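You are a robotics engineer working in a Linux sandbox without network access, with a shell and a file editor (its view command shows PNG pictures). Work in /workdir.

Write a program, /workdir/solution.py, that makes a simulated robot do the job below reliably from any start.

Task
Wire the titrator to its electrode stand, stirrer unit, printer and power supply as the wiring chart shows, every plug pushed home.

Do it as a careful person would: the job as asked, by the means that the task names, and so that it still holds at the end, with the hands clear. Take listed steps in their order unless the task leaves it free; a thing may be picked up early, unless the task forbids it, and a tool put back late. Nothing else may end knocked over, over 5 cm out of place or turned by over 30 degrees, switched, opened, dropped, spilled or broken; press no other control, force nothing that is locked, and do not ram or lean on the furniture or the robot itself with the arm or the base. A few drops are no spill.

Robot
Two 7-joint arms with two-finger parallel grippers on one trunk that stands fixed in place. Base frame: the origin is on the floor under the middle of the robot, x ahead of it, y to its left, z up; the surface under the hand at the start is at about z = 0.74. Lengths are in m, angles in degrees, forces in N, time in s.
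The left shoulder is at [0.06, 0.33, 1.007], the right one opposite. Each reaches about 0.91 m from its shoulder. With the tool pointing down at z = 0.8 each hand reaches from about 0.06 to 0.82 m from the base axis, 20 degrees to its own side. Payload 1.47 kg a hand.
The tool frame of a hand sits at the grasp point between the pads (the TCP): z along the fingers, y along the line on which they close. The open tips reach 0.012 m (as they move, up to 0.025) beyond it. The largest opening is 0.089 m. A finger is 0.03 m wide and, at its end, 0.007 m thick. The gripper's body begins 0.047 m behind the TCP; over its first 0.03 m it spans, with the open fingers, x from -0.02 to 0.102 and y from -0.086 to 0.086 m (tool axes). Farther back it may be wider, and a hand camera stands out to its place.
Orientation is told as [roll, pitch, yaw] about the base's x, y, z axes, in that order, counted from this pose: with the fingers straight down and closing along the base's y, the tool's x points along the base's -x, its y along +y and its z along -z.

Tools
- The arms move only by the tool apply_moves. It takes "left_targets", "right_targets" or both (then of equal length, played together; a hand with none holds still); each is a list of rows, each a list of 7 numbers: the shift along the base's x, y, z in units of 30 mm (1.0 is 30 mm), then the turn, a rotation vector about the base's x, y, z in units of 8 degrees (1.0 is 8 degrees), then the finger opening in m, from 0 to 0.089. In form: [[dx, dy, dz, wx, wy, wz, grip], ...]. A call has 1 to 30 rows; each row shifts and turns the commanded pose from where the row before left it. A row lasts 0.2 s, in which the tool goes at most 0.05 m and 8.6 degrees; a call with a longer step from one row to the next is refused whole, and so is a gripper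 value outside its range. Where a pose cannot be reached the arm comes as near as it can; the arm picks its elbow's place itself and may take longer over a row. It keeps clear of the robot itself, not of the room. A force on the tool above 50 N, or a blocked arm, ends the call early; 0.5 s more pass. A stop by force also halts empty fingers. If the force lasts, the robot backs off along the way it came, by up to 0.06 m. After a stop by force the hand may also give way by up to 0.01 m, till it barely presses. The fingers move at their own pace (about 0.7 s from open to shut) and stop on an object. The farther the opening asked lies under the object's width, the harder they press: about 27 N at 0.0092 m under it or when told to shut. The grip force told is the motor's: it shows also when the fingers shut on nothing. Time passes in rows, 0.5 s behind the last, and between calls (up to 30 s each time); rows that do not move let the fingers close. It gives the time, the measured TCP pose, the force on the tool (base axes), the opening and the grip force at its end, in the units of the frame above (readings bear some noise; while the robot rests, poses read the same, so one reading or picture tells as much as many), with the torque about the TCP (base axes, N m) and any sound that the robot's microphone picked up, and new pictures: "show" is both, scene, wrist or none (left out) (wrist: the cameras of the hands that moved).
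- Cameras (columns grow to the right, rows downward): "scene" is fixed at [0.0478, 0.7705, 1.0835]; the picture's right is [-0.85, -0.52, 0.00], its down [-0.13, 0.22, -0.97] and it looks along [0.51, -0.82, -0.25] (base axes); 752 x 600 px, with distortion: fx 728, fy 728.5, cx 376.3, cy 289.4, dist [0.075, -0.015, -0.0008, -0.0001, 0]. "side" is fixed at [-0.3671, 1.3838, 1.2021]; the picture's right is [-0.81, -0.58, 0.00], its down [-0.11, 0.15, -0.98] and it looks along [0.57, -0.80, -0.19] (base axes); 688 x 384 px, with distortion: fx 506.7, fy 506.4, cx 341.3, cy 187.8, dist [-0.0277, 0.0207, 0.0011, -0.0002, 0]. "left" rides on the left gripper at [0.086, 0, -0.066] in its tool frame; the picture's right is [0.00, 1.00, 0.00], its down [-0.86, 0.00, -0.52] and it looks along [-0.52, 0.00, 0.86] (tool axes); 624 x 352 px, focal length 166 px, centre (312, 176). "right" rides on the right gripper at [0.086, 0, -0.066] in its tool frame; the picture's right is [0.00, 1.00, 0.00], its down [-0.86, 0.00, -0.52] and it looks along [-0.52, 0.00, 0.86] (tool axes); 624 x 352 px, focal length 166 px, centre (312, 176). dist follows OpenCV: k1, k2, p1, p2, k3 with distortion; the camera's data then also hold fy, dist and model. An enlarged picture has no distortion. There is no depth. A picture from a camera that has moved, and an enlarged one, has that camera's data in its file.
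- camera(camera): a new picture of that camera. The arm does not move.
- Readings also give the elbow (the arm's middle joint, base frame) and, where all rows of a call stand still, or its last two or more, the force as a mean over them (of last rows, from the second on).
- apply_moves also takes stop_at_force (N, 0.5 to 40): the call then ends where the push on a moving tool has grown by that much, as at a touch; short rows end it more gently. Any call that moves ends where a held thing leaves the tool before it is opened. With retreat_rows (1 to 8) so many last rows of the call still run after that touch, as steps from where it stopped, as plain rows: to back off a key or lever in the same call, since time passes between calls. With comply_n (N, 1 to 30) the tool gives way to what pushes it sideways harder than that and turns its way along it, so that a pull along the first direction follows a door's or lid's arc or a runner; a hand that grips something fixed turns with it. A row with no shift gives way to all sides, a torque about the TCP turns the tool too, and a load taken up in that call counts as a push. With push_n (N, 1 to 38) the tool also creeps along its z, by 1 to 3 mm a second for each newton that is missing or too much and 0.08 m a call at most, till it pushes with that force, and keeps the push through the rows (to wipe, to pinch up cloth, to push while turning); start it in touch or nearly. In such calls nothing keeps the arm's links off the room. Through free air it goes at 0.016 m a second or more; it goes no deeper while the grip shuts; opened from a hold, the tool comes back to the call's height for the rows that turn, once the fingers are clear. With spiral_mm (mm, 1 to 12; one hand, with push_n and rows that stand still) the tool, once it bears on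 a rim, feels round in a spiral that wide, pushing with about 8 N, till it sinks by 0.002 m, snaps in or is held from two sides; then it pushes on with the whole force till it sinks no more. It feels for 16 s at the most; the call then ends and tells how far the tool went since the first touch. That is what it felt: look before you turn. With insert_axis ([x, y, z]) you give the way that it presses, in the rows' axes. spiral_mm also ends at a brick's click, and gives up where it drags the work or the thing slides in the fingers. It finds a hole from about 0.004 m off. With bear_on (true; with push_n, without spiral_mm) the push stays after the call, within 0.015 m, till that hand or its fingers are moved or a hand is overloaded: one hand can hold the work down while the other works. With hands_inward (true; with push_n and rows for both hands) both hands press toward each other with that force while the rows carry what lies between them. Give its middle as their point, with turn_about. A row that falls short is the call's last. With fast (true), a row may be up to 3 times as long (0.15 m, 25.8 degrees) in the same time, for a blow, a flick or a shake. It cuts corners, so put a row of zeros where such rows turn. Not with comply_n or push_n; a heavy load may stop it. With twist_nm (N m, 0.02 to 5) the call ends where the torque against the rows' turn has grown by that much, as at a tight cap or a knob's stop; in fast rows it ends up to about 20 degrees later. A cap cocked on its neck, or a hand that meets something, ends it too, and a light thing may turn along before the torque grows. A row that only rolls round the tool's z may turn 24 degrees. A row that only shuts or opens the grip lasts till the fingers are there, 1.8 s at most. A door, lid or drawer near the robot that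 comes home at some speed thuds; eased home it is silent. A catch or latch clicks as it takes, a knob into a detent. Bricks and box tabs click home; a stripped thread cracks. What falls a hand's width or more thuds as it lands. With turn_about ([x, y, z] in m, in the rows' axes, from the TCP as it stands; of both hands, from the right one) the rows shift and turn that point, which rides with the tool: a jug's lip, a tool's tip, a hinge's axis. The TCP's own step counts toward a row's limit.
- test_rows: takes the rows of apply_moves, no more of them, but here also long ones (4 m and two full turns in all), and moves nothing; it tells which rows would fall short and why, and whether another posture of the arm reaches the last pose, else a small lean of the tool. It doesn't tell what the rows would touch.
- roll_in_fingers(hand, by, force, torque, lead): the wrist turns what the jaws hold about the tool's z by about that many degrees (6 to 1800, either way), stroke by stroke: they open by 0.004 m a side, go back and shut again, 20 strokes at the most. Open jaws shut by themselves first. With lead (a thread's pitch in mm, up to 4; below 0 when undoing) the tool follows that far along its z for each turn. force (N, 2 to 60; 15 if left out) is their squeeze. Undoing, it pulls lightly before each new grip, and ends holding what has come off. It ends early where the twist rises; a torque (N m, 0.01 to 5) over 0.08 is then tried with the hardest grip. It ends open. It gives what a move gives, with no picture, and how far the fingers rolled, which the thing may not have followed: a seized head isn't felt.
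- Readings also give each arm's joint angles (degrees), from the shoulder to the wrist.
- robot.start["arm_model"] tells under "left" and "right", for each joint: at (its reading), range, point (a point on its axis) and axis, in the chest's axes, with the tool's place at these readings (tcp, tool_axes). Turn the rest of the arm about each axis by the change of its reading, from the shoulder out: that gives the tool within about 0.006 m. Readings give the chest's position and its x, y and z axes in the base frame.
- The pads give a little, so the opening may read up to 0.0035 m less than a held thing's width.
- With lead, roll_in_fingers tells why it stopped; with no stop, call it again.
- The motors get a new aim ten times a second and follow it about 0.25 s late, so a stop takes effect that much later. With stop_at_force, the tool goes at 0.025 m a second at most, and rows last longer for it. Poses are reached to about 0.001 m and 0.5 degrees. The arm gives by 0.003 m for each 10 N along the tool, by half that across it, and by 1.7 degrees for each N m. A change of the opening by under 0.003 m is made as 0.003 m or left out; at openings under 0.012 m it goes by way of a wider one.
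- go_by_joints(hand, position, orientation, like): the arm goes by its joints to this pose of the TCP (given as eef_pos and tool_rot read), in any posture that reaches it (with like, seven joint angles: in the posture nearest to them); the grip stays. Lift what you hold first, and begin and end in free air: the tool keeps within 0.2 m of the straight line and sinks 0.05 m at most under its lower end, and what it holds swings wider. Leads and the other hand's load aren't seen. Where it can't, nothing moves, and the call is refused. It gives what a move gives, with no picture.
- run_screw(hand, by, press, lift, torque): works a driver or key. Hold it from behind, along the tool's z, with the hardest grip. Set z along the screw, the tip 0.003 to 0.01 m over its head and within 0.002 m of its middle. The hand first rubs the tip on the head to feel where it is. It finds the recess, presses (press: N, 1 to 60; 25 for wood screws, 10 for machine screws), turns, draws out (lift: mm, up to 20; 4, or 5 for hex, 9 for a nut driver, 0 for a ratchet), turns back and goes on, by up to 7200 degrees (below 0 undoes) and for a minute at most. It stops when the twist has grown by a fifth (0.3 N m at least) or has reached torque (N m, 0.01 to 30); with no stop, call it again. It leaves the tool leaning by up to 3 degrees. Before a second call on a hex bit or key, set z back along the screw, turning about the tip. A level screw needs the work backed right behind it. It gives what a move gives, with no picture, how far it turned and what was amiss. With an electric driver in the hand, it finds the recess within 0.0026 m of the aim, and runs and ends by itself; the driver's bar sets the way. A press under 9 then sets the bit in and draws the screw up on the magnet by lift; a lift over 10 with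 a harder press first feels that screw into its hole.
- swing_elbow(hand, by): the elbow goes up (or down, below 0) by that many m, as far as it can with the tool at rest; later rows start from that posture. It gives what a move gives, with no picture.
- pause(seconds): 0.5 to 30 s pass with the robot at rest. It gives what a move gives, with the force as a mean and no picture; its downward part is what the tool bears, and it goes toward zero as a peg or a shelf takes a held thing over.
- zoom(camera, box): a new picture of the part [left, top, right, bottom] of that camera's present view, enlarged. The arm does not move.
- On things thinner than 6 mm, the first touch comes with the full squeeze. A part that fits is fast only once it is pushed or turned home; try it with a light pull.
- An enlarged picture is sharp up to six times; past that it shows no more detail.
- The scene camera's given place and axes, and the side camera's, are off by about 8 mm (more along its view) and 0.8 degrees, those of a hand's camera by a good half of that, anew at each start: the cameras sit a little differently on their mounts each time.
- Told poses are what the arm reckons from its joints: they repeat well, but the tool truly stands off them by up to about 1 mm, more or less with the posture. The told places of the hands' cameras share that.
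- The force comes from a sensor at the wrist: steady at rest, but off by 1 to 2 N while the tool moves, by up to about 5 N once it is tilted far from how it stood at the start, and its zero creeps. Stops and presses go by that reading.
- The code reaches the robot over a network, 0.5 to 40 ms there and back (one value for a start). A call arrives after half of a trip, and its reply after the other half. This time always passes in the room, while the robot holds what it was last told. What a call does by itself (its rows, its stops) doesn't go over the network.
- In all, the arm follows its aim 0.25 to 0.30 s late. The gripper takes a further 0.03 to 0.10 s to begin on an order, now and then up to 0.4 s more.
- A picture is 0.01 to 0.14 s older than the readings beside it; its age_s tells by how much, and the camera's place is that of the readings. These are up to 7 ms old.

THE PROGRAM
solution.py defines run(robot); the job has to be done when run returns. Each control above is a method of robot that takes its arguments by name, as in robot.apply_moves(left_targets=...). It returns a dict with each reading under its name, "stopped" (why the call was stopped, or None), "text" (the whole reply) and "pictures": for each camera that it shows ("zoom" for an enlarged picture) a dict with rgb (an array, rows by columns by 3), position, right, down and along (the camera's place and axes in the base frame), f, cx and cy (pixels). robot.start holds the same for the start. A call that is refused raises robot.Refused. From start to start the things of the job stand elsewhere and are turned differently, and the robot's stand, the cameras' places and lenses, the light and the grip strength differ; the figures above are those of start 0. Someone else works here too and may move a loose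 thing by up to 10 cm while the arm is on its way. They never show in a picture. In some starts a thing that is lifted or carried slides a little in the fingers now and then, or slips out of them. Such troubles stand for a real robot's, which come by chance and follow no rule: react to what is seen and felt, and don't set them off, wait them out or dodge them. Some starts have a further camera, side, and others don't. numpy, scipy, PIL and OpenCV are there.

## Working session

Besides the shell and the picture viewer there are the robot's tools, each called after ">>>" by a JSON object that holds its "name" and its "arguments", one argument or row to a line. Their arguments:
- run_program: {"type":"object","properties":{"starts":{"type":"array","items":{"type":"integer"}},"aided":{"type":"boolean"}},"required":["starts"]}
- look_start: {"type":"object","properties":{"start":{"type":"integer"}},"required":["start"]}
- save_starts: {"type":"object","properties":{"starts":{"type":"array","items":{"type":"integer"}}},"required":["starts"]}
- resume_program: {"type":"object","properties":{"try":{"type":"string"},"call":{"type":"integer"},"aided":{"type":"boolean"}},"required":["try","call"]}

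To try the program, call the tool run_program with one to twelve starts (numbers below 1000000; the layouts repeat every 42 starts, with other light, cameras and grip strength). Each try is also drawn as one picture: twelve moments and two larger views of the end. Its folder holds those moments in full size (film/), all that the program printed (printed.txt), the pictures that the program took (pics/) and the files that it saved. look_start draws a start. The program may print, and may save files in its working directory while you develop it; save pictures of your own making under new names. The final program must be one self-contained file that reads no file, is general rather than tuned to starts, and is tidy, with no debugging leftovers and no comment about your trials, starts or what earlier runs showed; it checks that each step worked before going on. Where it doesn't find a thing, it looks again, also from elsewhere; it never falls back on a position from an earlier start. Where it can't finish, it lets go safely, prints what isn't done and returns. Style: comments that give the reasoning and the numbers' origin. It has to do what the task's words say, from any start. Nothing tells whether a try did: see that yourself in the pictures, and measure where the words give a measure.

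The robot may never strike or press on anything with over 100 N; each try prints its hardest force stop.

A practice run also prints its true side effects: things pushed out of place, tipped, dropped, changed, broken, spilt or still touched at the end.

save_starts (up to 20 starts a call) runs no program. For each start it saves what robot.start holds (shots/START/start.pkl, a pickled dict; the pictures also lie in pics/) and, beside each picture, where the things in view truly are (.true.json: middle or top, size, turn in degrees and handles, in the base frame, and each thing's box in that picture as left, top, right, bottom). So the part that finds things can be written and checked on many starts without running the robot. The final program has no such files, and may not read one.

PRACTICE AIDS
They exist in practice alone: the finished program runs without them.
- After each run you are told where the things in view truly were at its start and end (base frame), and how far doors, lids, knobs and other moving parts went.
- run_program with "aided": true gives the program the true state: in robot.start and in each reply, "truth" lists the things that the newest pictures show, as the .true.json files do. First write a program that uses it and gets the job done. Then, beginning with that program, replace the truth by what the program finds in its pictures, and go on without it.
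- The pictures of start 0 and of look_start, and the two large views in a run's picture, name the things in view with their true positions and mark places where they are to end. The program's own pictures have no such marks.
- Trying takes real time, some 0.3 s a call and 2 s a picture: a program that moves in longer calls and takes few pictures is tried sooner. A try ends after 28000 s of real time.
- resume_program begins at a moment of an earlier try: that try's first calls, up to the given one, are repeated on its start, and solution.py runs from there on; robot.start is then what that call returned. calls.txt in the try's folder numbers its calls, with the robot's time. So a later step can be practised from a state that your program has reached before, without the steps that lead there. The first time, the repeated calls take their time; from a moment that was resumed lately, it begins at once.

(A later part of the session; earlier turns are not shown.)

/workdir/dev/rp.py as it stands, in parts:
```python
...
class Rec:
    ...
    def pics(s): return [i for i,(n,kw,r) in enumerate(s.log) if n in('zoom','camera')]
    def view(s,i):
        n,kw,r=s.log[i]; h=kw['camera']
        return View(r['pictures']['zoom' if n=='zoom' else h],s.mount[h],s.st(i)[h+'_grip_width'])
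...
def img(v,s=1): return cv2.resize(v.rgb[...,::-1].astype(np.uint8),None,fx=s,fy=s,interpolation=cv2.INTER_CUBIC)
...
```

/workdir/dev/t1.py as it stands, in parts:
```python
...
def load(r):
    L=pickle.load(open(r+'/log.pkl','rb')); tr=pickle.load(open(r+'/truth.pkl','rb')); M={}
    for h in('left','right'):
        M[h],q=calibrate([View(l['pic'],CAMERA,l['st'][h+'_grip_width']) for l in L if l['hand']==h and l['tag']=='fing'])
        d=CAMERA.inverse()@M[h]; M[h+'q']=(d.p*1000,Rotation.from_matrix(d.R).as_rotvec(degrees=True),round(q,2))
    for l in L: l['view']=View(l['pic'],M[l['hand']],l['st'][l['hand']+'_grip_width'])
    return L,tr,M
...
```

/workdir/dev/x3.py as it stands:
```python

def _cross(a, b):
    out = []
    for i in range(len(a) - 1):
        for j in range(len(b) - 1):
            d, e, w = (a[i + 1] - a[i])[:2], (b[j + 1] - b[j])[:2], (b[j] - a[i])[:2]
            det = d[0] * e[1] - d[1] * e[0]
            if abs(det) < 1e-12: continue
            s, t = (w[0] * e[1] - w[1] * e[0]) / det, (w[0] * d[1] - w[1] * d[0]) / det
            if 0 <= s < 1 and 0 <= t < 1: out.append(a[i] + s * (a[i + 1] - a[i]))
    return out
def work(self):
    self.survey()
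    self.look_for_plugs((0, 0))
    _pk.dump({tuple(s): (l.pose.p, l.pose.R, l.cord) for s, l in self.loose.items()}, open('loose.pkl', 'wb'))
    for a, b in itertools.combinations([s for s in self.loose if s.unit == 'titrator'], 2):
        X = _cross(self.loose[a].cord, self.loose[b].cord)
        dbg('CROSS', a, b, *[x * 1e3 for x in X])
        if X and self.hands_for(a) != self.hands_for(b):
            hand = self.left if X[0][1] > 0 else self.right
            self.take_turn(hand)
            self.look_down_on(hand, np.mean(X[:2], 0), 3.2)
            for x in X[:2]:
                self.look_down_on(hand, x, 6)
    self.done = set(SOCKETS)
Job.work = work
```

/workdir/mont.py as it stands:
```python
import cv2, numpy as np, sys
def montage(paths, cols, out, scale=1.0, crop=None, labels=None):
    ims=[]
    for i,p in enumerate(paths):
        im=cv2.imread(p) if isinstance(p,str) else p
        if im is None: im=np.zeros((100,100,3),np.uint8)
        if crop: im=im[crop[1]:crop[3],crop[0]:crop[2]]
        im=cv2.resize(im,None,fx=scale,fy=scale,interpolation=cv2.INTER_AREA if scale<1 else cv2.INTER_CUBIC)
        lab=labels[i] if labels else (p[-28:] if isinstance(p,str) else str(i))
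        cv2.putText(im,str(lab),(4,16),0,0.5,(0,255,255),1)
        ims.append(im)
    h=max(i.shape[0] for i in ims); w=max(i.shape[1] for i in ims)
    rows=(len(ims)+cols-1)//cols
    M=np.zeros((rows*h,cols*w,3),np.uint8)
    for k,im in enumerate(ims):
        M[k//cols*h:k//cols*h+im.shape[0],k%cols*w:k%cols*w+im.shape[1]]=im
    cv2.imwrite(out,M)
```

>>> {"name": "run_program", "arguments": {
  "starts": [3,12,16,17,18,20,21,23,24,25,26,27],
  "aided": true
}}

```text
start 3: the program ran to its end; ended at 77 s after 33 calls; force stops 0; side effects: none; picture: runs/016_start3/film.png
truly, at the start (base frame, m): red lead middle [0.35, 0.043, 0.743]; red plug middle [0.435, 0.116, 0.746], turned -63.0 degrees; red plug middle [0.461, 0.066, 0.746], turned -63.0 degrees; yellow lead middle [0.387, 0.504, 0.742]; yellow plug middle [0.499, 0.497, 0.746], turned -108.0 degrees; yellow plug middle [0.481, 0.444, 0.746], turned -108.0 degrees; blue lead middle [0.34, -0.135, 0.743]; blue plug middle [0.446, -0.166, 0.747], turned -121.0 degrees; blue plug middle [0.417, -0.213, 0.746], turned -121.0 degrees; black lead middle [0.352, -0.084, 0.744]; black plug middle [0.429, -0.005, 0.747], turned -61.0 degrees; black plug middle [0.459, -0.054, 0.746], turned -60.0 degrees; printer middle [0.606, -0.098, 0.787], turned -96.0 degrees; titrator middle [0.634, 0.103, 0.821], turned -92.0 degrees; power supply middle [0.624, -0.232, 0.779], turned -90.0 degrees; stirrer unit middle [0.625, 0.307, 0.779], turned -82.0 degrees
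truly, at the end (base frame, m): red lead middle [0.35, 0.043, 0.743]; red plug middle [0.435, 0.116, 0.746], turned -63.0 degrees; red plug middle [0.461, 0.066, 0.746], turned -63.0 degrees; yellow lead middle [0.387, 0.504, 0.742]; yellow plug middle [0.499, 0.497, 0.746], turned -108.0 degrees; yellow plug middle [0.481, 0.444, 0.746], turned -108.0 degrees; blue lead middle [0.34, -0.135, 0.743]; blue plug middle [0.446, -0.166, 0.747], turned -121.0 degrees; blue plug middle [0.417, -0.213, 0.746], turned -121.0 degrees; black lead middle [0.352, -0.084, 0.744]; black plug middle [0.429, -0.005, 0.747], turned -61.0 degrees; black plug middle [0.459, -0.054, 0.746], turned -60.0 degrees; electrode stand middle [0.625, 0.433, 0.85], turned -90.0 degrees

start 12: the program ran to its end; ended at 78 s after 33 calls; force stops 0; side effects: none; picture: runs/016_start12/film.png
truly, at the start (base frame, m): red lead middle [0.453, 0.07, 0.743]; red plug middle [0.554, 0.119, 0.746], turned -80.0 degrees; red plug middle [0.564, 0.065, 0.746], turned -81.0 degrees; yellow lead middle [0.462, 0.357, 0.742]; yellow plug middle [0.571, 0.335, 0.746], turned -116.0 degrees; yellow plug middle [0.547, 0.285, 0.746], turned -116.0 degrees; blue lead middle [0.444, -0.374, 0.742]; blue plug middle [0.54, -0.32, 0.746], turned -75.0 degrees; blue plug middle [0.554, -0.374, 0.746], turned -75.0 degrees; black lead middle [0.444, -0.008, 0.743]; black plug middle [0.558, -0.001, 0.747], turned -100.0 degrees; black plug middle [0.54, -0.056, 0.746], turned -101.0 degrees; stirrer unit middle [0.728, 0.194, 0.779], turned -87.0 degrees; electrode stand middle [0.707, 0.324, 0.85], turned -89.0 degrees; titrator middle [0.726, -0.01, 0.821], turned -94.0 degrees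; printer middle [0.737, -0.215, 0.787], turned -92.0 degrees
truly, at the end (base frame, m): red lead middle [0.453, 0.07, 0.743]; red plug middle [0.554, 0.119, 0.746], turned -80.0 degrees; red plug middle [0.564, 0.065, 0.746], turned -81.0 degrees; yellow lead middle [0.462, 0.357, 0.742]; yellow plug middle [0.571, 0.335, 0.746], turned -116.0 degrees; yellow plug middle [0.547, 0.285, 0.746], turned -116.0 degrees; blue lead middle [0.444, -0.374, 0.742]; blue plug middle [0.54, -0.32, 0.746], turned -75.0 degrees; blue plug middle [0.554, -0.374, 0.746], turned -75.0 degrees; black lead middle [0.444, -0.008, 0.743]; black plug middle [0.558, -0.001, 0.747], turned -100.0 degrees; black plug middle [0.54, -0.056, 0.746], turned -101.0 degrees

start 16: the program ran to its end; ended at 85 s after 33 calls; force stops 0; side effects: none; picture: runs/016_start16/film.png
truly, at the start (base frame, m): red lead middle [0.308, 0.088, 0.743]; red plug middle [0.411, 0.127, 0.746], turned -86.0 degrees; red plug middle [0.421, 0.081, 0.747], turned -82.0 degrees; yellow lead middle [0.295, 0.32, 0.742]; yellow plug middle [0.393, 0.373, 0.746], turned -76.0 degrees; yellow plug middle [0.406, 0.319, 0.746], turned -76.0 degrees; blue lead middle [0.327, -0.155, 0.742]; blue plug middle [0.428, -0.111, 0.746], turned -81.0 degrees; blue plug middle [0.437, -0.166, 0.746], turned -81.0 degrees; black lead middle [0.316, -0.007, 0.745]; black plug middle [0.421, 0.027, 0.746], turned -84.0 degrees; black plug middle [0.425, -0.026, 0.746], turned -87.0 degrees; electrode stand middle [0.56, 0.43, 0.85], turned -92.0 degrees; printer middle [0.586, -0.092, 0.787], turned -89.0 degrees; titrator middle [0.583, 0.103, 0.821], turned -88.0 degrees; stirrer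 unit middle [0.588, 0.305, 0.779], turned -90.0 degrees
truly, at the end (base frame, m): red lead middle [0.308, 0.088, 0.743]; red plug middle [0.411, 0.127, 0.746], turned -86.0 degrees; red plug middle [0.421, 0.081, 0.747], turned -82.0 degrees; yellow lead middle [0.295, 0.32, 0.742]; yellow plug middle [0.393, 0.373, 0.746], turned -76.0 degrees; yellow plug middle [0.406, 0.319, 0.746], turned -76.0 degrees; blue lead middle [0.327, -0.155, 0.742]; blue plug middle [0.428, -0.111, 0.746], turned -81.0 degrees; blue plug middle [0.437, -0.166, 0.746], turned -81.0 degrees; black lead middle [0.316, -0.007, 0.745]; black plug middle [0.421, 0.027, 0.746], turned -84.0 degrees; black plug middle [0.425, -0.026, 0.746], turned -87.0 degrees; electrode stand middle [0.56, 0.43, 0.85], turned -92.0 degrees; stirrer unit middle [0.588, 0.305, 0.779], turned -90.0 degrees

start 17: the program ran to its end; ended at 73 s after 27 calls; force stops 0; side effects: none; picture: runs/016_start17/film.png
truly, at the start (base frame, m): red lead middle [0.38, 0.186, 0.742]; red plug middle [0.478, 0.24, 0.746], turned -75.0 degrees; red plug middle [0.492, 0.186, 0.746], turned -75.0 degrees; yellow lead middle [0.286, 0.323, 0.739]; yellow plug middle [0.391, 0.36, 0.746], turned -85.0 degrees; yellow plug middle [0.396, 0.304, 0.746], turned -85.0 degrees; blue lead middle [0.33, -0.271, 0.742]; blue plug middle [0.438, -0.255, 0.746], turned -96.0 degrees; blue plug middle [0.432, -0.311, 0.746], turned -96.0 degrees; black lead middle [0.358, -0.069, 0.742]; black plug middle [0.453, -0.013, 0.746], turned -74.0 degrees; black plug middle [0.468, -0.066, 0.746], turned -74.0 degrees; printer middle [0.607, -0.145, 0.787], turned -95.0 degrees; titrator middle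 [0.624, 0.057, 0.821], turned -91.0 degrees; power supply middle [0.638, -0.28, 0.779], turned -90.0 degrees
truly, at the end (base frame, m): red lead middle [0.38, 0.186, 0.742]; red plug middle [0.478, 0.24, 0.746], turned -75.0 degrees; red plug middle [0.492, 0.186, 0.746], turned -75.0 degrees; yellow lead middle [0.286, 0.323, 0.739]; yellow plug middle [0.391, 0.36, 0.746], turned -85.0 degrees; yellow plug middle [0.396, 0.304, 0.746], turned -85.0 degrees; blue lead middle [0.33, -0.271, 0.742]; blue plug middle [0.438, -0.255, 0.746], turned -96.0 degrees; blue plug middle [0.432, -0.311, 0.746], turned -96.0 degrees; black lead middle [0.358, -0.069, 0.742]; black plug middle [0.453, -0.013, 0.746], turned -74.0 degrees; black plug middle [0.468, -0.066, 0.746], turned -74.0 degrees; electrode stand middle [0.615, 0.382, 0.85], turned -93.0 degrees

start 18: the program ran to its end; ended at 75 s after 27 calls; force stops 0; side effects: none; picture: runs/016_start18/film.png
truly, at the start (base frame, m): red lead middle [0.348, 0.011, 0.742]; red plug middle [0.417, 0.095, 0.746], turned -53.0 degrees; red plug middle [0.449, 0.059, 0.746], turned -55.0 degrees; yellow lead middle [0.333, 0.328, 0.742]; yellow plug middle [0.415, 0.404, 0.746], turned -62.0 degrees; yellow plug middle [0.441, 0.354, 0.746], turned -62.0 degrees; blue lead middle [0.314, -0.314, 0.742]; blue plug middle [0.399, -0.243, 0.746], turned -65.0 degrees; blue plug middle [0.422, -0.294, 0.746], turned -65.0 degrees; black lead middle [0.363, -0.162, 0.742]; black plug middle [0.443, -0.096, 0.746], turned -63.0 degrees; black plug middle [0.476, -0.139, 0.746], turned -67.0 degrees; stirrer unit middle [0.6, 0.253, 0.779], turned -89.0 degrees; electrode stand middle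 [0.612, 0.373, 0.85], turned -92.0 degrees; titrator middle [0.607, 0.051, 0.821], turned -85.0 degrees; printer middle [0.628, -0.152, 0.787], turned -92.0 degrees
truly, at the end (base frame, m): red lead middle [0.348, 0.011, 0.742]; red plug middle [0.417, 0.095, 0.746], turned -53.0 degrees; red plug middle [0.449, 0.059, 0.746], turned -55.0 degrees; yellow lead middle [0.333, 0.328, 0.742]; yellow plug middle [0.415, 0.404, 0.746], turned -62.0 degrees; yellow plug middle [0.441, 0.354, 0.746], turned -62.0 degrees; blue lead middle [0.314, -0.314, 0.742]; blue plug middle [0.399, -0.243, 0.746], turned -65.0 degrees; blue plug middle [0.422, -0.294, 0.746], turned -65.0 degrees; black lead middle [0.363, -0.162, 0.742]; black plug middle [0.443, -0.096, 0.746], turned -63.0 degrees; black plug middle [0.476, -0.139, 0.746], turned -67.0 degrees; electrode stand middle [0.612, 0.373, 0.85], turned -92.0 degrees

start 20: the program ran to its end; ended at 78 s after 33 calls; force stops 0; side effects: none; picture: runs/016_start20/film.png
truly, at the start (base frame, m): red lead middle [0.481, 0.097, 0.744]; red plug middle [0.592, 0.124, 0.747], turned -90.0 degrees; red plug middle [0.59, 0.068, 0.746], turned -90.0 degrees; yellow lead middle [0.496, 0.224, 0.743]; yellow plug middle [0.598, 0.267, 0.746], turned -81.0 degrees; yellow plug middle [0.607, 0.212, 0.746], turned -81.0 degrees; blue lead middle [0.372, -0.327, 0.736]; blue plug middle [0.48, -0.314, 0.746], turned -98.0 degrees; blue plug middle [0.472, -0.37, 0.746], turned -98.0 degrees; black lead middle [0.439, -0.022, 0.743]; black plug middle [0.55, -0.034, 0.746], turned -111.0 degrees; black plug middle [0.529, -0.086, 0.746], turned -111.0 degrees; printer middle [0.709, -0.252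, 0.787], turned -86.0 degrees
truly, at the end (base frame, m): red lead middle [0.481, 0.097, 0.744]; red plug middle [0.592, 0.124, 0.747], turned -90.0 degrees; red plug middle [0.59, 0.068, 0.746], turned -90.0 degrees; yellow lead middle [0.496, 0.224, 0.743]; yellow plug middle [0.598, 0.267, 0.746], turned -81.0 degrees; yellow plug middle [0.607, 0.212, 0.746], turned -81.0 degrees; blue lead middle [0.372, -0.327, 0.736]; blue plug middle [0.48, -0.314, 0.746], turned -98.0 degrees; blue plug middle [0.472, -0.37, 0.746], turned -98.0 degrees; black lead middle [0.439, -0.022, 0.743]; black plug middle [0.55, -0.034, 0.746], turned -111.0 degrees; black plug middle [0.529, -0.086, 0.746], turned -111.0 degrees

start 21: the program ran to its end; ended at 75 s after 27 calls; force stops 0; side effects: none; picture: runs/016_start21/film.png
truly, at the start (base frame, m): red lead middle [0.367, -0.009, 0.742]; red plug middle [0.466, 0.034, 0.746], turned -82.0 degrees; red plug middle [0.485, -0.021, 0.746], turned -85.0 degrees; yellow lead middle [0.445, 0.144, 0.742]; yellow plug middle [0.552, 0.134, 0.746], turned -109.0 degrees; yellow plug middle [0.538, 0.082, 0.746], turned -113.0 degrees; blue lead middle [0.353, -0.425, 0.741]; blue plug middle [0.44, -0.357, 0.746], turned -66.0 degrees; blue plug middle [0.462, -0.409, 0.746], turned -66.0 degrees; black lead middle [0.39, -0.219, 0.742]; black plug middle [0.494, -0.182, 0.746], turned -85.0 degrees; black plug middle [0.498, -0.238, 0.746], turned -85.0 degrees; titrator middle [0.656, -0.099, 0.821], turned -91.0 degrees; printer middle [0.676, -0.304, 0.787], turned -95.0 degrees; electrode stand middle [0.655, 0.228, 0.85], turned -88.0 degrees; stirrer unit middle [0.688, 0.105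, 0.779], turned -90.0 degrees
truly, at the end (base frame, m): red lead middle [0.367, -0.009, 0.742]; red plug middle [0.466, 0.034, 0.746], turned -82.0 degrees; red plug middle [0.485, -0.021, 0.746], turned -85.0 degrees; yellow lead middle [0.445, 0.144, 0.742]; yellow plug middle [0.552, 0.134, 0.746], turned -109.0 degrees; yellow plug middle [0.538, 0.082, 0.746], turned -113.0 degrees; blue lead middle [0.353, -0.425, 0.741]; blue plug middle [0.44, -0.357, 0.746], turned -66.0 degrees; blue plug middle [0.462, -0.409, 0.746], turned -66.0 degrees; black lead middle [0.39, -0.219, 0.742]; black plug middle [0.494, -0.182, 0.746], turned -85.0 degrees; black plug middle [0.498, -0.238, 0.746], turned -85.0 degrees

start 23: the program ran to its end; ended at 76 s after 27 calls; force stops 0; side effects: none; picture: runs/016_start23/film.png
truly, at the start (base frame, m): red lead middle [0.459, 0.088, 0.742]; red plug middle [0.546, 0.159, 0.746], turned -66.0 degrees; red plug middle [0.569, 0.108, 0.746], turned -66.0 degrees; yellow lead middle [0.424, 0.372, 0.742]; yellow plug middle [0.535, 0.358, 0.746], turned -112.0 degrees; yellow plug middle [0.514, 0.306, 0.746], turned -112.0 degrees; blue lead middle [0.474, -0.343, 0.742]; blue plug middle [0.583, -0.335, 0.746], turned -101.0 degrees; blue plug middle [0.573, -0.39, 0.746], turned -101.0 degrees; black lead middle [0.48, -0.158, 0.742]; black plug middle [0.575, -0.102, 0.746], turned -74.0 degrees; black plug middle [0.59, -0.156, 0.746], turned -74.0 degrees; stirrer unit middle [0.728, 0.211, 0.779], turned -93.0 degrees; electrode stand middle [0.703, 0.34, 0.85], turned -85.0 degrees; titrator middle [0.722, 0.008, 0.821], turned -85.0 degrees
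truly, at the end (base frame, m): red lead middle [0.459, 0.088, 0.742]; red plug middle [0.546, 0.159, 0.746], turned -66.0 degrees; red plug middle [0.569, 0.108, 0.746], turned -66.0 degrees; yellow lead middle [0.424, 0.372, 0.742]; yellow plug middle [0.535, 0.358, 0.746], turned -112.0 degrees; yellow plug middle [0.514, 0.306, 0.746], turned -112.0 degrees; blue lead middle [0.474, -0.343, 0.742]; blue plug middle [0.583, -0.335, 0.746], turned -101.0 degrees; blue plug middle [0.573, -0.39, 0.746], turned -101.0 degrees; black lead middle [0.48, -0.158, 0.742]; black plug middle [0.575, -0.102, 0.746], turned -74.0 degrees; black plug middle [0.59, -0.156, 0.746], turned -74.0 degrees

start 24: the program ran to its end; ended at 76 s after 27 calls; force stops 0; side effects: none; picture: runs/016_start24/film.png
truly, at the start (base frame, m): red lead middle [0.503, 0.047, 0.743]; red plug middle [0.61, 0.08, 0.746], turned -85.0 degrees; red plug middle [0.613, 0.031, 0.746], turned -86.0 degrees; yellow lead middle [0.503, 0.202, 0.742]; yellow plug middle [0.59, 0.271, 0.746], turned -66.0 degrees; yellow plug middle [0.613, 0.22, 0.746], turned -67.0 degrees; blue lead middle [0.37, -0.347, 0.737]; blue plug middle [0.442, -0.265, 0.747], turned -56.0 degrees; blue plug middle [0.473, -0.311, 0.746], turned -56.0 degrees; black lead middle [0.448, -0.171, 0.742]; black plug middle [0.544, -0.129, 0.746], turned -68.0 degrees; black plug middle [0.565, -0.181, 0.746], turned -68.0 degrees; stirrer unit middle [0.738, 0.205, 0.779], turned -90.0 degrees; titrator middle [0.731, 0.003, 0.821], turned -90.0 degrees; electrode stand middle [0.712, 0.323, 0.85], turned -92.0 degrees; printer middle [0.738, -0.205, 0.787], turned -90.0 degrees
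truly, at the end (base frame, m): red lead middle [0.503, 0.047, 0.743]; red plug middle [0.61, 0.08, 0.746], turned -85.0 degrees; red plug middle [0.613, 0.031, 0.746], turned -86.0 degrees; yellow lead middle [0.503, 0.202, 0.742]; yellow plug middle [0.59, 0.271, 0.746], turned -66.0 degrees; yellow plug middle [0.613, 0.22, 0.746], turned -67.0 degrees; blue lead middle [0.37, -0.347, 0.737]; blue plug middle [0.442, -0.265, 0.747], turned -56.0 degrees; blue plug middle [0.473, -0.311, 0.746], turned -56.0 degrees; black lead middle [0.448, -0.171, 0.742]; black plug middle [0.544, -0.129, 0.746], turned -68.0 degrees; black plug middle [0.565, -0.181, 0.746], turned -68.0 degrees

start 25: the program ran to its end; ended at 74 s after 27 calls; force stops 0; side effects: none; picture: runs/016_start25/film.png
truly, at the start (base frame, m): red lead middle [0.381, 0.005, 0.742]; red plug middle [0.463, 0.082, 0.746], turned -61.0 degrees; red plug middle [0.49, 0.033, 0.746], turned -61.0 degrees; yellow lead middle [0.33, 0.225, 0.742]; yellow plug middle [0.442, 0.232, 0.746], turned -101.0 degrees; yellow plug middle [0.431, 0.177, 0.746], turned -101.0 degrees; blue lead middle [0.329, -0.349, 0.742]; blue plug middle [0.437, -0.332, 0.746], turned -96.0 degrees; blue plug middle [0.431, -0.388, 0.746], turned -96.0 degrees; black lead middle [0.341, -0.1, 0.744]; black plug middle [0.451, -0.083, 0.747], turned -97.0 degrees; black plug middle [0.443, -0.141, 0.746], turned -96.0 degrees; stirrer unit middle [0.638, 0.155, 0.779], turned -90.0 degrees; electrode stand middle [0.618, 0.275, 0.85], turned -86.0 degrees; titrator middle [0.618, -0.051, 0.821], turned -87.0 degrees; printer middle [0.613, -0.251, 0.787], turned -92.0 degrees
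truly, at the end (base frame, m): red lead middle [0.381, 0.005, 0.742]; red plug middle [0.463, 0.082, 0.746], turned -61.0 degrees; red plug middle [0.49, 0.033, 0.746], turned -61.0 degrees; yellow lead middle [0.33, 0.225, 0.742]; yellow plug middle [0.442, 0.232, 0.746], turned -101.0 degrees; yellow plug middle [0.431, 0.177, 0.746], turned -101.0 degrees; blue lead middle [0.329, -0.349, 0.742]; blue plug middle [0.437, -0.332, 0.746], turned -96.0 degrees; blue plug middle [0.431, -0.388, 0.746], turned -96.0 degrees; black lead middle [0.341, -0.1, 0.744]; black plug middle [0.451, -0.083, 0.747], turned -97.0 degrees; black plug middle [0.443, -0.141, 0.746], turned -96.0 degrees; power supply middle [0.618, -0.376, 0.779], turned -92.0 degrees

start 26: the program ran to its end; ended at 78 s after 32 calls; force stops 0; side effects: none; picture: runs/016_start26/film.png
truly, at the start (base frame, m): red lead middle [0.246, 0.103, 0.74]; red plug middle [0.357, 0.12, 0.746], turned -96.0 degrees; red plug middle [0.351, 0.064, 0.746], turned -96.0 degrees; yellow lead middle [0.328, 0.412, 0.742]; yellow plug middle [0.438, 0.428, 0.746], turned -97.0 degrees; yellow plug middle [0.432, 0.372, 0.746], turned -97.0 degrees; blue lead middle [0.306, -0.133, 0.742]; blue plug middle [0.416, -0.15, 0.746], turned -114.0 degrees; blue plug middle [0.393, -0.201, 0.746], turned -114.0 degrees; black lead middle [0.286, -0.081, 0.744]; black plug middle [0.368, -0.007, 0.746], turned -64.0 degrees; black plug middle [0.392, -0.056, 0.747], turned -67.0 degrees; stirrer unit middle [0.546, 0.251, 0.779], turned -87.0 degrees; printer middle [0.563, -0.152, 0.787], turned -86.0 degrees; titrator middle [0.556, 0.047, 0.821], turned -93.0 degrees; electrode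 stand middle [0.58, 0.38, 0.85], turned -85.0 degrees
truly, at the end (base frame, m): red lead middle [0.246, 0.103, 0.74]; red plug middle [0.357, 0.12, 0.746], turned -96.0 degrees; red plug middle [0.351, 0.064, 0.746], turned -96.0 degrees; yellow lead middle [0.328, 0.412, 0.742]; yellow plug middle [0.438, 0.428, 0.746], turned -97.0 degrees; yellow plug middle [0.432, 0.372, 0.746], turned -97.0 degrees; blue lead middle [0.306, -0.133, 0.742]; blue plug middle [0.416, -0.15, 0.746], turned -114.0 degrees; blue plug middle [0.393, -0.201, 0.746], turned -114.0 degrees; black lead middle [0.286, -0.081, 0.744]; black plug middle [0.368, -0.007, 0.746], turned -64.0 degrees; black plug middle [0.392, -0.056, 0.747], turned -67.0 degrees; electrode stand middle [0.58, 0.38, 0.85], turned -85.0 degrees; stirrer unit middle [0.546, 0.251, 0.779], turned -87.0 degrees; power supply middle [0.58, -0.286, 0.779], turned -99.0 degrees

start 27: the program ran to its end; ended at 80 s after 31 calls; force stops 0; side effects: none; picture: runs/016_start27/film.png
truly, at the start (base frame, m): red lead middle [0.501, 0.05, 0.743]; red plug middle [0.608, 0.069, 0.746], turned -95.0 degrees; red plug middle [0.61, 0.011, 0.746], turned -95.0 degrees; yellow lead middle [0.484, 0.214, 0.744]; yellow plug middle [0.575, 0.279, 0.746], turned -68.0 degrees; yellow plug middle [0.596, 0.227, 0.746], turned -68.0 degrees; blue lead middle [0.404, -0.179, 0.743]; blue plug middle [0.509, -0.221, 0.746], turned -125.0 degrees; blue plug middle [0.47, -0.261, 0.746], turned -125.0 degrees; black lead middle [0.411, -0.094, 0.743]; black plug middle [0.491, -0.017, 0.747], turned -63.0 degrees; black plug middle [0.517, -0.067, 0.746], turned -62.0 degrees; printer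 middle [0.729, -0.204, 0.787], turned -96.0 degrees; stirrer unit middle [0.73, 0.202, 0.779], turned -93.0 degrees; electrode stand middle [0.738, 0.33, 0.85], turned -90.0 degrees; titrator middle [0.738, 0.0, 0.821], turned -90.0 degrees
truly, at the end (base frame, m): red lead middle [0.501, 0.05, 0.743]; red plug middle [0.608, 0.069, 0.746], turned -95.0 degrees; red plug middle [0.61, 0.011, 0.746], turned -95.0 degrees; yellow lead middle [0.484, 0.214, 0.744]; yellow plug middle [0.575, 0.279, 0.746], turned -68.0 degrees; yellow plug middle [0.596, 0.227, 0.746], turned -68.0 degrees; blue lead middle [0.404, -0.179, 0.743]; blue plug middle [0.509, -0.221, 0.746], turned -125.0 degrees; blue plug middle [0.47, -0.261, 0.746], turned -125.0 degrees; black lead middle [0.411, -0.094, 0.743]; black plug middle [0.491, -0.017, 0.747], turned -63.0 degrees; black plug middle [0.517, -0.067, 0.746], turned -62.0 degrees
```

```bash
cd /workdir; for r in runs/016_*; do echo $r $(grep CROSS $r/dbg.txt | grep '\] CROSS.*\[' | cut -c1-140); tail -1 $r/dbg.txt; done; cat > dev/t25.py <<'E'
import sys; sys.path.insert(0,'dev')
from rp import *
ims=[];lab=[]
for run in sorted(glob.glob('runs/016_*')):
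    R=Rec(run); P=[i for i in R.pics() if i>25]
    for i in P[:3]: ims.append(img(R.view(i))); lab.append(run[9:]+':%d'%i)
montage(ims,3,'v/m1.png',0.9,labels=lab)
E
rm -f v/m1.png; python3 dev/t25.py
```

```text
runs/016_start12 [25] CROSS red>tit bla>tit [504.4 29.81 746.5] [409.35 49.84 746.5]
calls 34 real 224
runs/016_start16 [25] CROSS red>tit bla>tit [355.82 40.23 746.5] [266.4 42.31 746.5] [32] CROSS blu>tit bla>tit [344. -79.86 746.5] [290.08 -83.39 746.5]
calls 34 real 224
runs/016_start17
calls 28 real 234
runs/016_start18
calls 28 real 222
runs/016_start20 [25] CROSS red>tit yel>tit [458.17 176.03 746.5] [527.19 147.75 746.5] [25] CROSS red>tit bla>tit [498.72 19.6 746.5] [434.69 55.71 746.5]
calls 34 real 242
runs/016_start21
calls 28 real 230
runs/016_start23
calls 28 real 216
runs/016_start24 [25] CROSS red>tit yel>tit [493.13 130.99 746.5] [525.26 120.81 746.5]
calls 28 real 218
runs/016_start25
calls 28 real 228
runs/016_start26
calls 33 real 223
runs/016_start27 [25] CROSS red>tit bla>tit [473.43 -32.12 746.5]
calls 32 real 244
runs/016_start3 [25] CROSS red>tit bla>tit [400.34 -25.58 746.5] [323.48 -9.37 746.5] [32] CROSS blu>tit bla>tit [412.55 -137.1 746.5] [303.5 -98.54 746.5]
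calls 34 real 240
```

View /workdir/v/m1.png

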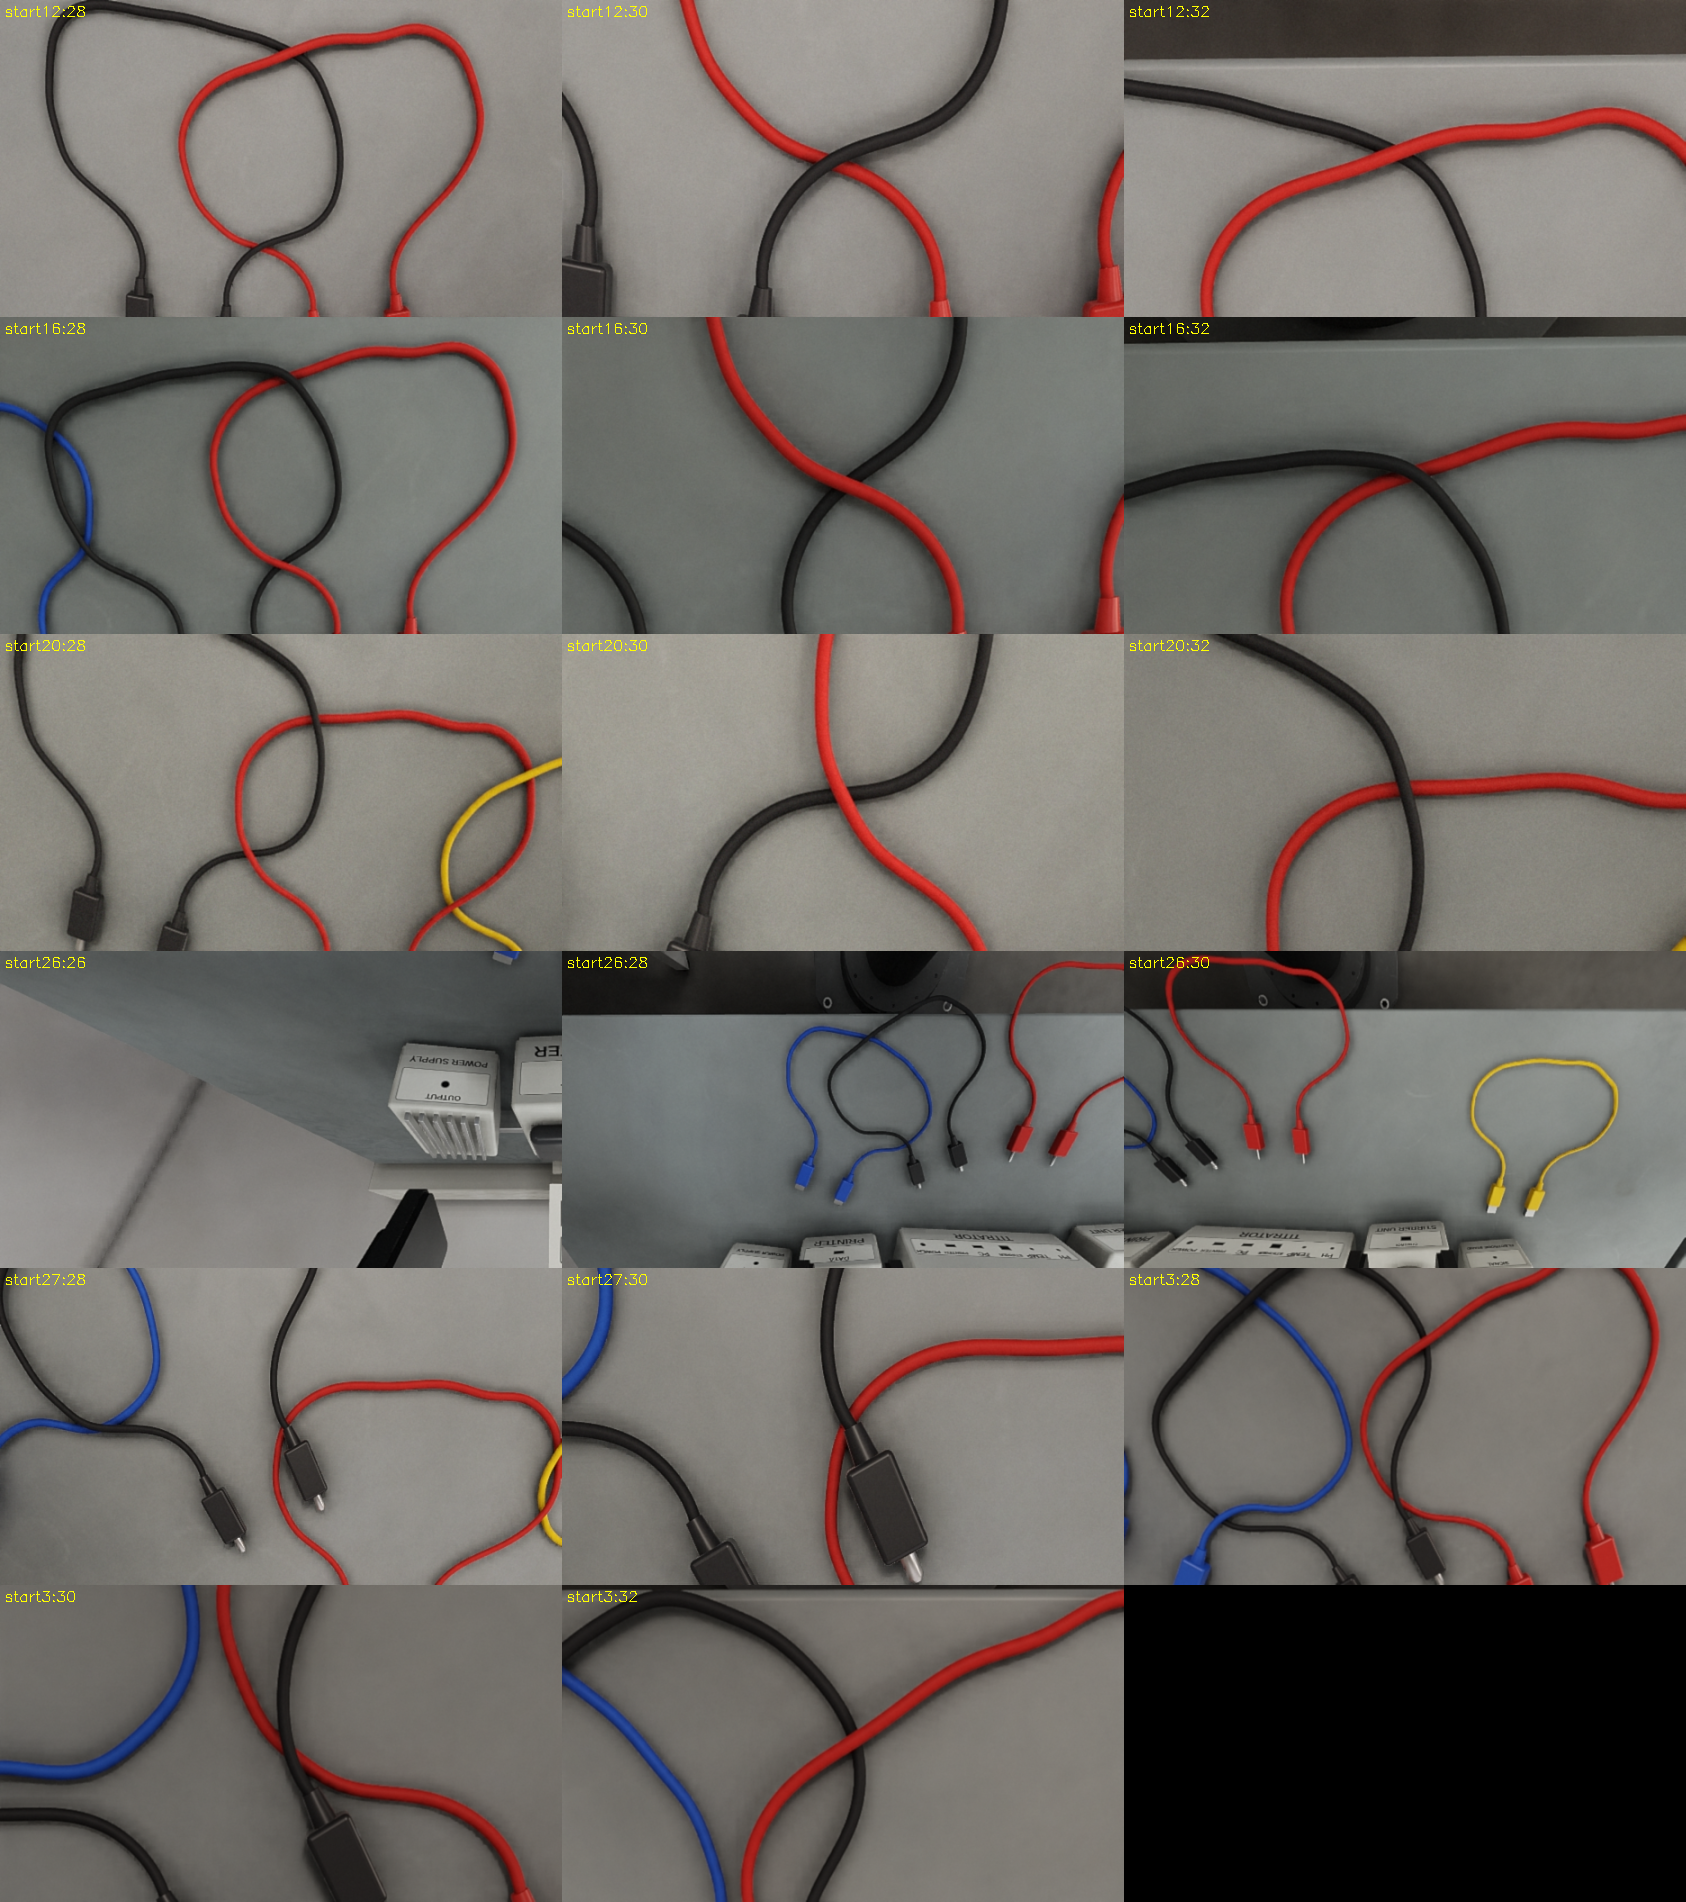

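```bash
cd /workdir
grep -E "inspect|TROUBLE|pushed|CONNECT" runs/015_start7/dbg.txt | cut -c1-130 | tail -42; cat runs/015_start7/printed.txt; python3 - <<'E'
import pickle
for s in (12,16):
    L=pickle.load(open('runs/015_start%d/calls.pkl'%s,'rb'))
    for i,(n,kw,r) in enumerate(L):
        if isinstance(r,dict) and r.get('stopped') and 'changed' not in r['stopped'] and 'grown' not in r['stopped']:
            print(s,i,n,{k:(len(v) if isinstance(v,list) else v) for k,v in kw.items()},r['stopped'][:200])
E
```

```text
[542] TROUBLE the red plug is tilted in the fingers
[546] CONNECT yel>tit [558.0 -37.4 746.5|0.0 0.0 -20.0] failures 2 wound 0
[554] TROUBLE the yellow plug is not where it was seen
[558] CONNECT bla>tit [518.8 -215.3 746.5|0.0 0.0 -20.0] failures 0 wound 0
[587] pushed True 11.85 slid -1.87
[594] CONNECT blu>tit [377.4 -292.6 746.5|0.0 0.0 20.0] failures 0 wound 0
[623] pushed True 9.59 slid 1.12
[630] CONNECT bla>pow [500.0 -268.1 746.5|0.0 0.0 -20.0] failures 0 wound 0
[658] pushed True 12.54 slid 0.33
[665] CONNECT blu>pri [399.1 -334.5 746.5|0.0 0.0 -80.0] failures 0 wound 0
[695] pushed True 8.40 slid -1.07
[702] CONNECT yel>sti [439.9 266.7 746.5|0.0 0.0 80.0] failures 0 wound 0
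[730] pushed True 8.30 slid -0.58
[737] CONNECT red>ele [481.6 193.3 746.5|0.0 0.0 30.0] failures 2 wound 0
[764] TROUBLE the plug or its cord caught on something
[768] CONNECT red>tit [459.8 91.2 746.5|0.0 0.0 -20.0] failures 3 wound 0
[787] TROUBLE the red plug is not squarely in the fingers
[791] CONNECT red>tit [491.2 160.4 746.5|0.0 0.0 50.0] failures 4 wound 0
[822] pushed True 9.55 slid 0.33
[829] CONNECT red>ele [295.8 181.5 746.5|0.0 0.0 130.0] failures 3 wound 0
[847] TROUBLE the red plug is not squarely in the fingers
[851] CONNECT red>ele [433.7 119.3 746.5|0.0 0.0 30.0] failures 4 wound 0
[876] TROUBLE the plug or its cord caught on something
[880] CONNECT red>ele [454.9 213.3 746.5|0.0 0.0 30.0] failures 5 wound 0
[898] TROUBLE the red plug is not squarely in the fingers
[902] CONNECT red>ele [446.2 241.0 746.5|0.0 0.0 50.0] failures 6 wound 0
[927] TROUBLE the plug or its cord caught on something
[931] CONNECT red>ele [436.5 128.2 746.5|0.0 0.0 -30.0] failures 7 wound 0
[956] TROUBLE the plug or its cord caught on something
[960] CONNECT yel>tit [525.8 161.4 746.5|0.0 0.0 40.0] failures 3 wound 0
[968] TROUBLE the yellow plug is not where it was seen
[972] CONNECT red>ele [458.4 158.1 746.5|0.0 0.0 -30.0] failures 8 wound 0
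[980] TROUBLE the red plug is not where it was seen
[987] inspect yel>tit 6.80 0.43
[1016] pushed True 18.94 slid 7.20
[1021] inspect red>tit -0.78 1.00
[1023] inspect red>ele 0.86 1.00
[1025] inspect yel>sti 0.53 1.00
[1029] inspect bla>pow -0.67 0.71
[1031] inspect blu>pri 1.05 1.00
[1033] inspect bla>tit 0.27 0.68
[1035] inspect blu>tit -0.83 0.97
12 436 apply_moves {'left_targets': 14} stopped in row 14 (right hand): the force on the tool passed its limit at 52 N (the readings are from after the stop) (hand on the other arm); the commanded pose is now the measured one
16 220 apply_moves {'left_targets': 13, 'stop_at_force': 3} stopped in row 13 (left hand): the force on the tool passed its limit at 50 N (the readings are from after the stop); the commanded pose is now the measured one
16 408 apply_moves {'right_targets': 1} stopped in row 1 (right hand): the force on the tool passed its limit at 62 N (the readings are from after the stop); the commanded pose is now the measured one
```

```bash
cd /workdir && python3 - <<'E'
import pickle,numpy as np
np.set_printoptions(precision=3,suppress=True,linewidth=200)
for s,rng in ((12,range(428,439)),(16,range(218,222)),(16,range(403,410))):
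    L=pickle.load(open('runs/015_start%d/calls.pkl'%s,'rb'))
    for i in rng:
        n,kw,r=L[i]
        if 'left_eef_pos' in r: print(s,i,n,{k:(len(v) if isinstance(v,list) else v) for k,v in kw.items()},'L',r['left_eef_pos'],r['left_tool_rot'],r['left_force'],r['left_grip_width'],'R',r['right_eef_pos'],r['right_tool_rot'],r['right_force'],r['right_grip_width'],(r['stopped'] or '')[:50], r['left_elbow'] if s==12 else '', r['right_elbow'] if s==12 else '')
        else: print(s,i,n)
E
rm -f v/m1.png; python3 dev/rp.py 015_start7 "[949,952,955,971,977,987,1021,1023,1025]" 0.9; grep -E "^\[(9[3-9].|10..)\]" runs/015_start7/dbg.txt | grep -v "push \|plugs" | cut -c1-150 | head -40
```

```text
12 428 apply_moves {'right_targets': 5} L [0.3295, 0.4997, 1.0799] [0.0, 0.0, 44.8] [0.1, 0.5, -0.3] 0.0301 R [0.6318, 0.092, 0.8072] [0.2, -0.3, -3.9] [-13.4, -1.1, 0.1] 0.016  [-0.0831, 0.454, 1.2371] [0.2759, -0.143, 1.0911]
12 429 apply_moves {'right_targets': 5} L [0.3296, 0.4997, 1.0798] [0.0, 0.0, 44.8] [0.0, 0.5, -0.4] 0.0301 R [0.6358, 0.0914, 0.8069] [0.3, -0.8, -3.7] [-9.7, 0.0, -1.0] 0.016  [-0.0831, 0.454, 1.2371] [0.277, -0.1441, 1.0888]
12 430 apply_moves {'right_targets': 7} L [0.3299, 0.4998, 1.0797] [0.0, 0.0, 44.7] [0.0, 0.5, -0.3] 0.0301 R [0.6355, 0.0911, 0.8066] [0.6, -1.3, -3.5] [0.8, 4.5, -4.0] 0.016  [-0.0831, 0.454, 1.2371] [0.2751, -0.1431, 1.095]
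12 431 apply_moves {'right_targets': 1} L [0.3298, 0.4997, 1.0798] [0.0, 0.0, 44.8] [0.1, 0.4, -0.3] 0.0301 R [0.6356, 0.0912, 0.8067] [0.7, -1.2, -3.5] [0.6, -0.1, -0.2] 0.0229  [-0.0831, 0.454, 1.2371] [0.2751, -0.1431, 1.0939]
12 432 apply_moves {'right_targets': 5, 'stop_at_force': 5} L [0.3299, 0.4997, 1.0798] [0.0, 0.0, 44.8] [0.2, 0.6, -0.2] 0.0301 R [0.6372, 0.0882, 0.8586] [0.3, -1.6, -4.0] [0.7, -0.1, 0.0] 0.0229  [-0.0831, 0.454, 1.2371] [0.2751, -0.149, 1.106]
12 433 apply_moves {'right_targets': 2} L [0.3298, 0.4996, 1.0798] [0.0, 0.0, 44.7] [0.0, 0.6, -0.4] 0.0301 R [0.6369, 0.0867, 0.9205] [0.2, -1.9, -4.0] [0.9, 0.0, -0.1] 0.0229  [-0.0831, 0.454, 1.2371] [0.2929, -0.1581, 1.076]
12 434 apply_moves {'right_targets': 18} L [0.3299, 0.4997, 1.0798] [0.0, 0.0, 44.8] [0.1, 0.6, -0.3] 0.0301 R [0.6365, 0.0869, 0.9199] [0.1, -1.8, -4.0] [1.0, 0.1, -0.6] 0.0229  [-0.0831, 0.454, 1.2371] [0.2929, -0.1581, 1.076]
12 435 go_by_joints {'hand': 'left', 'position': 3, 'orientation': 3, 'like': 7} L [0.3298, 0.4997, 1.0798] [0.0, 0.0, 44.8] [0.1, 0.5, -0.3] 0.0301 R [0.6365, 0.0869, 0.9199] [0.1, -1.8, -4.0] [0.7, 0.0, -0.6] 0.0229  [-0.0831, 0.454, 1.2371] [0.2929, -0.1581, 1.076]
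12 436 apply_moves {'left_targets': 14} L [0.5778, 0.0778, 0.8842] [-6.9, -31.7, 1.0] [-0.5, -0.5, -0.9] 0.0887 R [0.6653, 0.0608, 0.9013] [1.8, -1.9, 0.0] [2.0, -1.2, -2.3] 0.0229 stopped in row 14 (right hand): the force on the t [0.1497, 0.2531, 1.28] [0.304, -0.1719, 1.069]
12 437 zoom
12 438 apply_moves {'left_targets': 2} L [0.5865, 0.1272, 0.882] [1.7, -29.7, -4.5] [-0.1, 0.1, -0.3] 0.0887 R [0.6629, 0.0604, 0.9022] [0.8, -1.9, -1.4] [1.3, -0.1, -0.2] 0.0229  [0.1499, 0.2631, 1.283] [0.3029, -0.1701, 1.0699]
16 218 zoom
16 219 apply_moves {'left_targets': 19} L [0.3579, 0.1191, 0.8253] [0.0, 0.0, 121.9] [-0.7, 0.3, 0.1] 0.0229 R [0.3307, -0.4988, 1.0792] [0.1, -0.1, -45.2] [0.1, 0.2, -0.2] 0.03   
16 220 apply_moves {'left_targets': 13, 'stop_at_force': 3} L [0.356, 0.121, 0.7654] [0.0, 0.0, 121.8] [-0.2, 0.2, 0.0] 0.0229 R [0.3307, -0.4988, 1.0792] [0.1, -0.1, -45.2] [0.1, 0.0, 0.0] 0.03 stopped in row 13 (left hand): the force on the to  
16 221 apply_moves {'left_targets': 1} L [0.3562, 0.1211, 0.7655] [-0.1, 0.0, 121.9] [-0.4, 0.5, 0.0] 0.0037 R [0.3307, -0.4988, 1.0792] [0.1, -0.1, -45.2] [0.3, 0.0, 0.0] 0.03   
16 403 apply_moves {'right_targets': 12} L [0.3292, 0.4991, 1.0796] [0.3, -0.1, 45.0] [-0.2, 0.1, 0.2] 0.0296 R [0.3377, 0.0555, 0.9172] [0.2, -0.1, -91.7] [0.1, -0.7, -0.4] 0.0303   
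16 404 apply_moves {'right_targets': 6} L [0.3292, 0.4991, 1.0796] [0.3, -0.1, 45.0] [-0.1, 0.2, 0.0] 0.0296 R [0.3387, 0.0565, 0.8169] [0.3, 0.0, -91.6] [0.1, -0.2, -0.6] 0.0303   
16 405 zoom
16 406 apply_moves {'right_targets': 1} L [0.3293, 0.4993, 1.0796] [0.3, -0.1, 45.0] [0.0, 0.1, 0.1] 0.0296 R [0.3332, 0.0885, 0.8198] [-0.1, 0.2, -91.1] [0.1, -0.2, -0.4] 0.0233   
16 407 apply_moves {'right_targets': 20, 'stop_at_force': 6} L [0.3293, 0.4994, 1.0796] [0.3, -0.1, 45.0] [0.0, 0.2, -0.1] 0.0296 R [0.3334, 0.0524, 0.7694] [-0.1, 0.2, -91.1] [0.3, 0.1, 0.5] 0.0233   
16 408 apply_moves {'right_targets': 1} L [0.3292, 0.4994, 1.0796] [0.3, -0.1, 45.0] [-0.7, -0.1, 0.1] 0.0296 R [0.3311, 0.0526, 0.7728] [0.2, -0.6, -90.9] [0.7, -0.1, 0.3] 0.0022 stopped in row 1 (right hand): the force on the to  
16 409 apply_moves {'right_targets': 1} L [0.3293, 0.4993, 1.0796] [0.3, -0.1, 45.0] [-0.5, 0.2, -0.1] 0.0296 R [0.3293, 0.0526, 0.776] [-0.1, -0.4, -91.0] [0.3, -0.1, -0.3] 0.0226   
[931] plan 0.00 red>ele
[931] CONNECT red>ele [436.5 128.2 746.5|0.0 0.0 -30.0] failures 7 wound 0
[934] left wound False [30. -46. -40. 125. -28. 93. -137.] 
[937] above 0.83 [0.5 -0.4 0.0|0.0 0.0 1.7] 0.90
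[937] entry [24. 0. 30.] 0 direct 79 solid 0
[940] hover [-0.8 -2.1 0.0|0.0 0.0 -1.3] 0.63
[942] down [-0.6 1.4 0.3|0.1 0.1 0.1] False
[943] width 15.90 [9.7 -0.0 -23.3|0.0 0.0 0.0]
[946] hold 15.90 [10.9 0.0 -23.4|0.0 1.1 -0.1] 0.76
[948] face electrode stand 0.60 fit [0.2 -0.6 -0.3|0.0 -0.0 0.4] 0.72
[950] lay down [436.4 230.2 769.7|-0.0 -1.1 0.1]
[956] TROUBLE the plug or its cord caught on something
[960] plan 0.01 yel>tit red>ele
[960] CONNECT yel>tit [525.8 161.4 746.5|0.0 0.0 40.0] failures 3 wound 0
[963] left wound False [30. -46. -40. 125. -28. 93. -137.] 
[968] TROUBLE the yellow plug is not where it was seen
[972] plan 0.00 red>ele
[972] CONNECT red>ele [458.4 158.1 746.5|0.0 0.0 -30.0] failures 8 wound 0
[975] left wound False [30. -46. -40. 125. -28. 94. -137.] 
[980] TROUBLE the red plug is not where it was seen
[987] face titrator 0.72 fit [-1.8 -1.9 3.4|-0.3 -0.2 -0.5] 0.99
[987] inspect yel>tit 6.80 0.43
[991] width 15.90 [9.0 0.0 -20.5|0.0 0.0 0.0]
[994] hold 15.90 [9.7 0.1 -21.8|-0.0 3.2 -0.2] 0.92
[996] face titrator 0.84 fit [-0.1 0.9 0.3|0.1 0.1 0.1] 1.00
[999] hold 15.90 [9.7 0.0 -21.8|-0.1 2.7 -0.2] 0.90
[999] lineup face [0.7 -1.9 -3.2|0.1 0.2 -0.0] 1.00
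[1003] touch [0.46 -0.1 -0.28] [-0.92 0.35 -0.2]
[1016] pushed True 18.94 slid 7.20
[1021] face titrator 0.68 fit [0.5 4.5 2.6|-0.1 -0.1 -0.9] 0.99
[1021] inspect red>tit -0.78 1.00
[1023] face electrode stand 0.63 fit [0.4 1.9 0.0|0.0 0.0 -0.3] 0.65
[1023] inspect red>ele 0.86 1.00
[1025] face stirrer unit 0.56 fit [-0.3 0.4 2.7|-0.0 0.0 -0.0] 1.00
[1025] inspect yel>sti 0.53 1.00
[1027] right wound False [30. -46. -40. 125. -27. 93. -137.] 
[1029] face power supply 0.70 fit [0.7 1.2 1.6|0.0 0.1 -0.0] 1.00
[1029] inspect bla>pow -0.67 0.71
[1031] face printer 0.75 fit [0.6 1.0 1.6|0.1 0.3 -0.2] 1.00
[1031] inspect blu>pri 1.05 1.00
```

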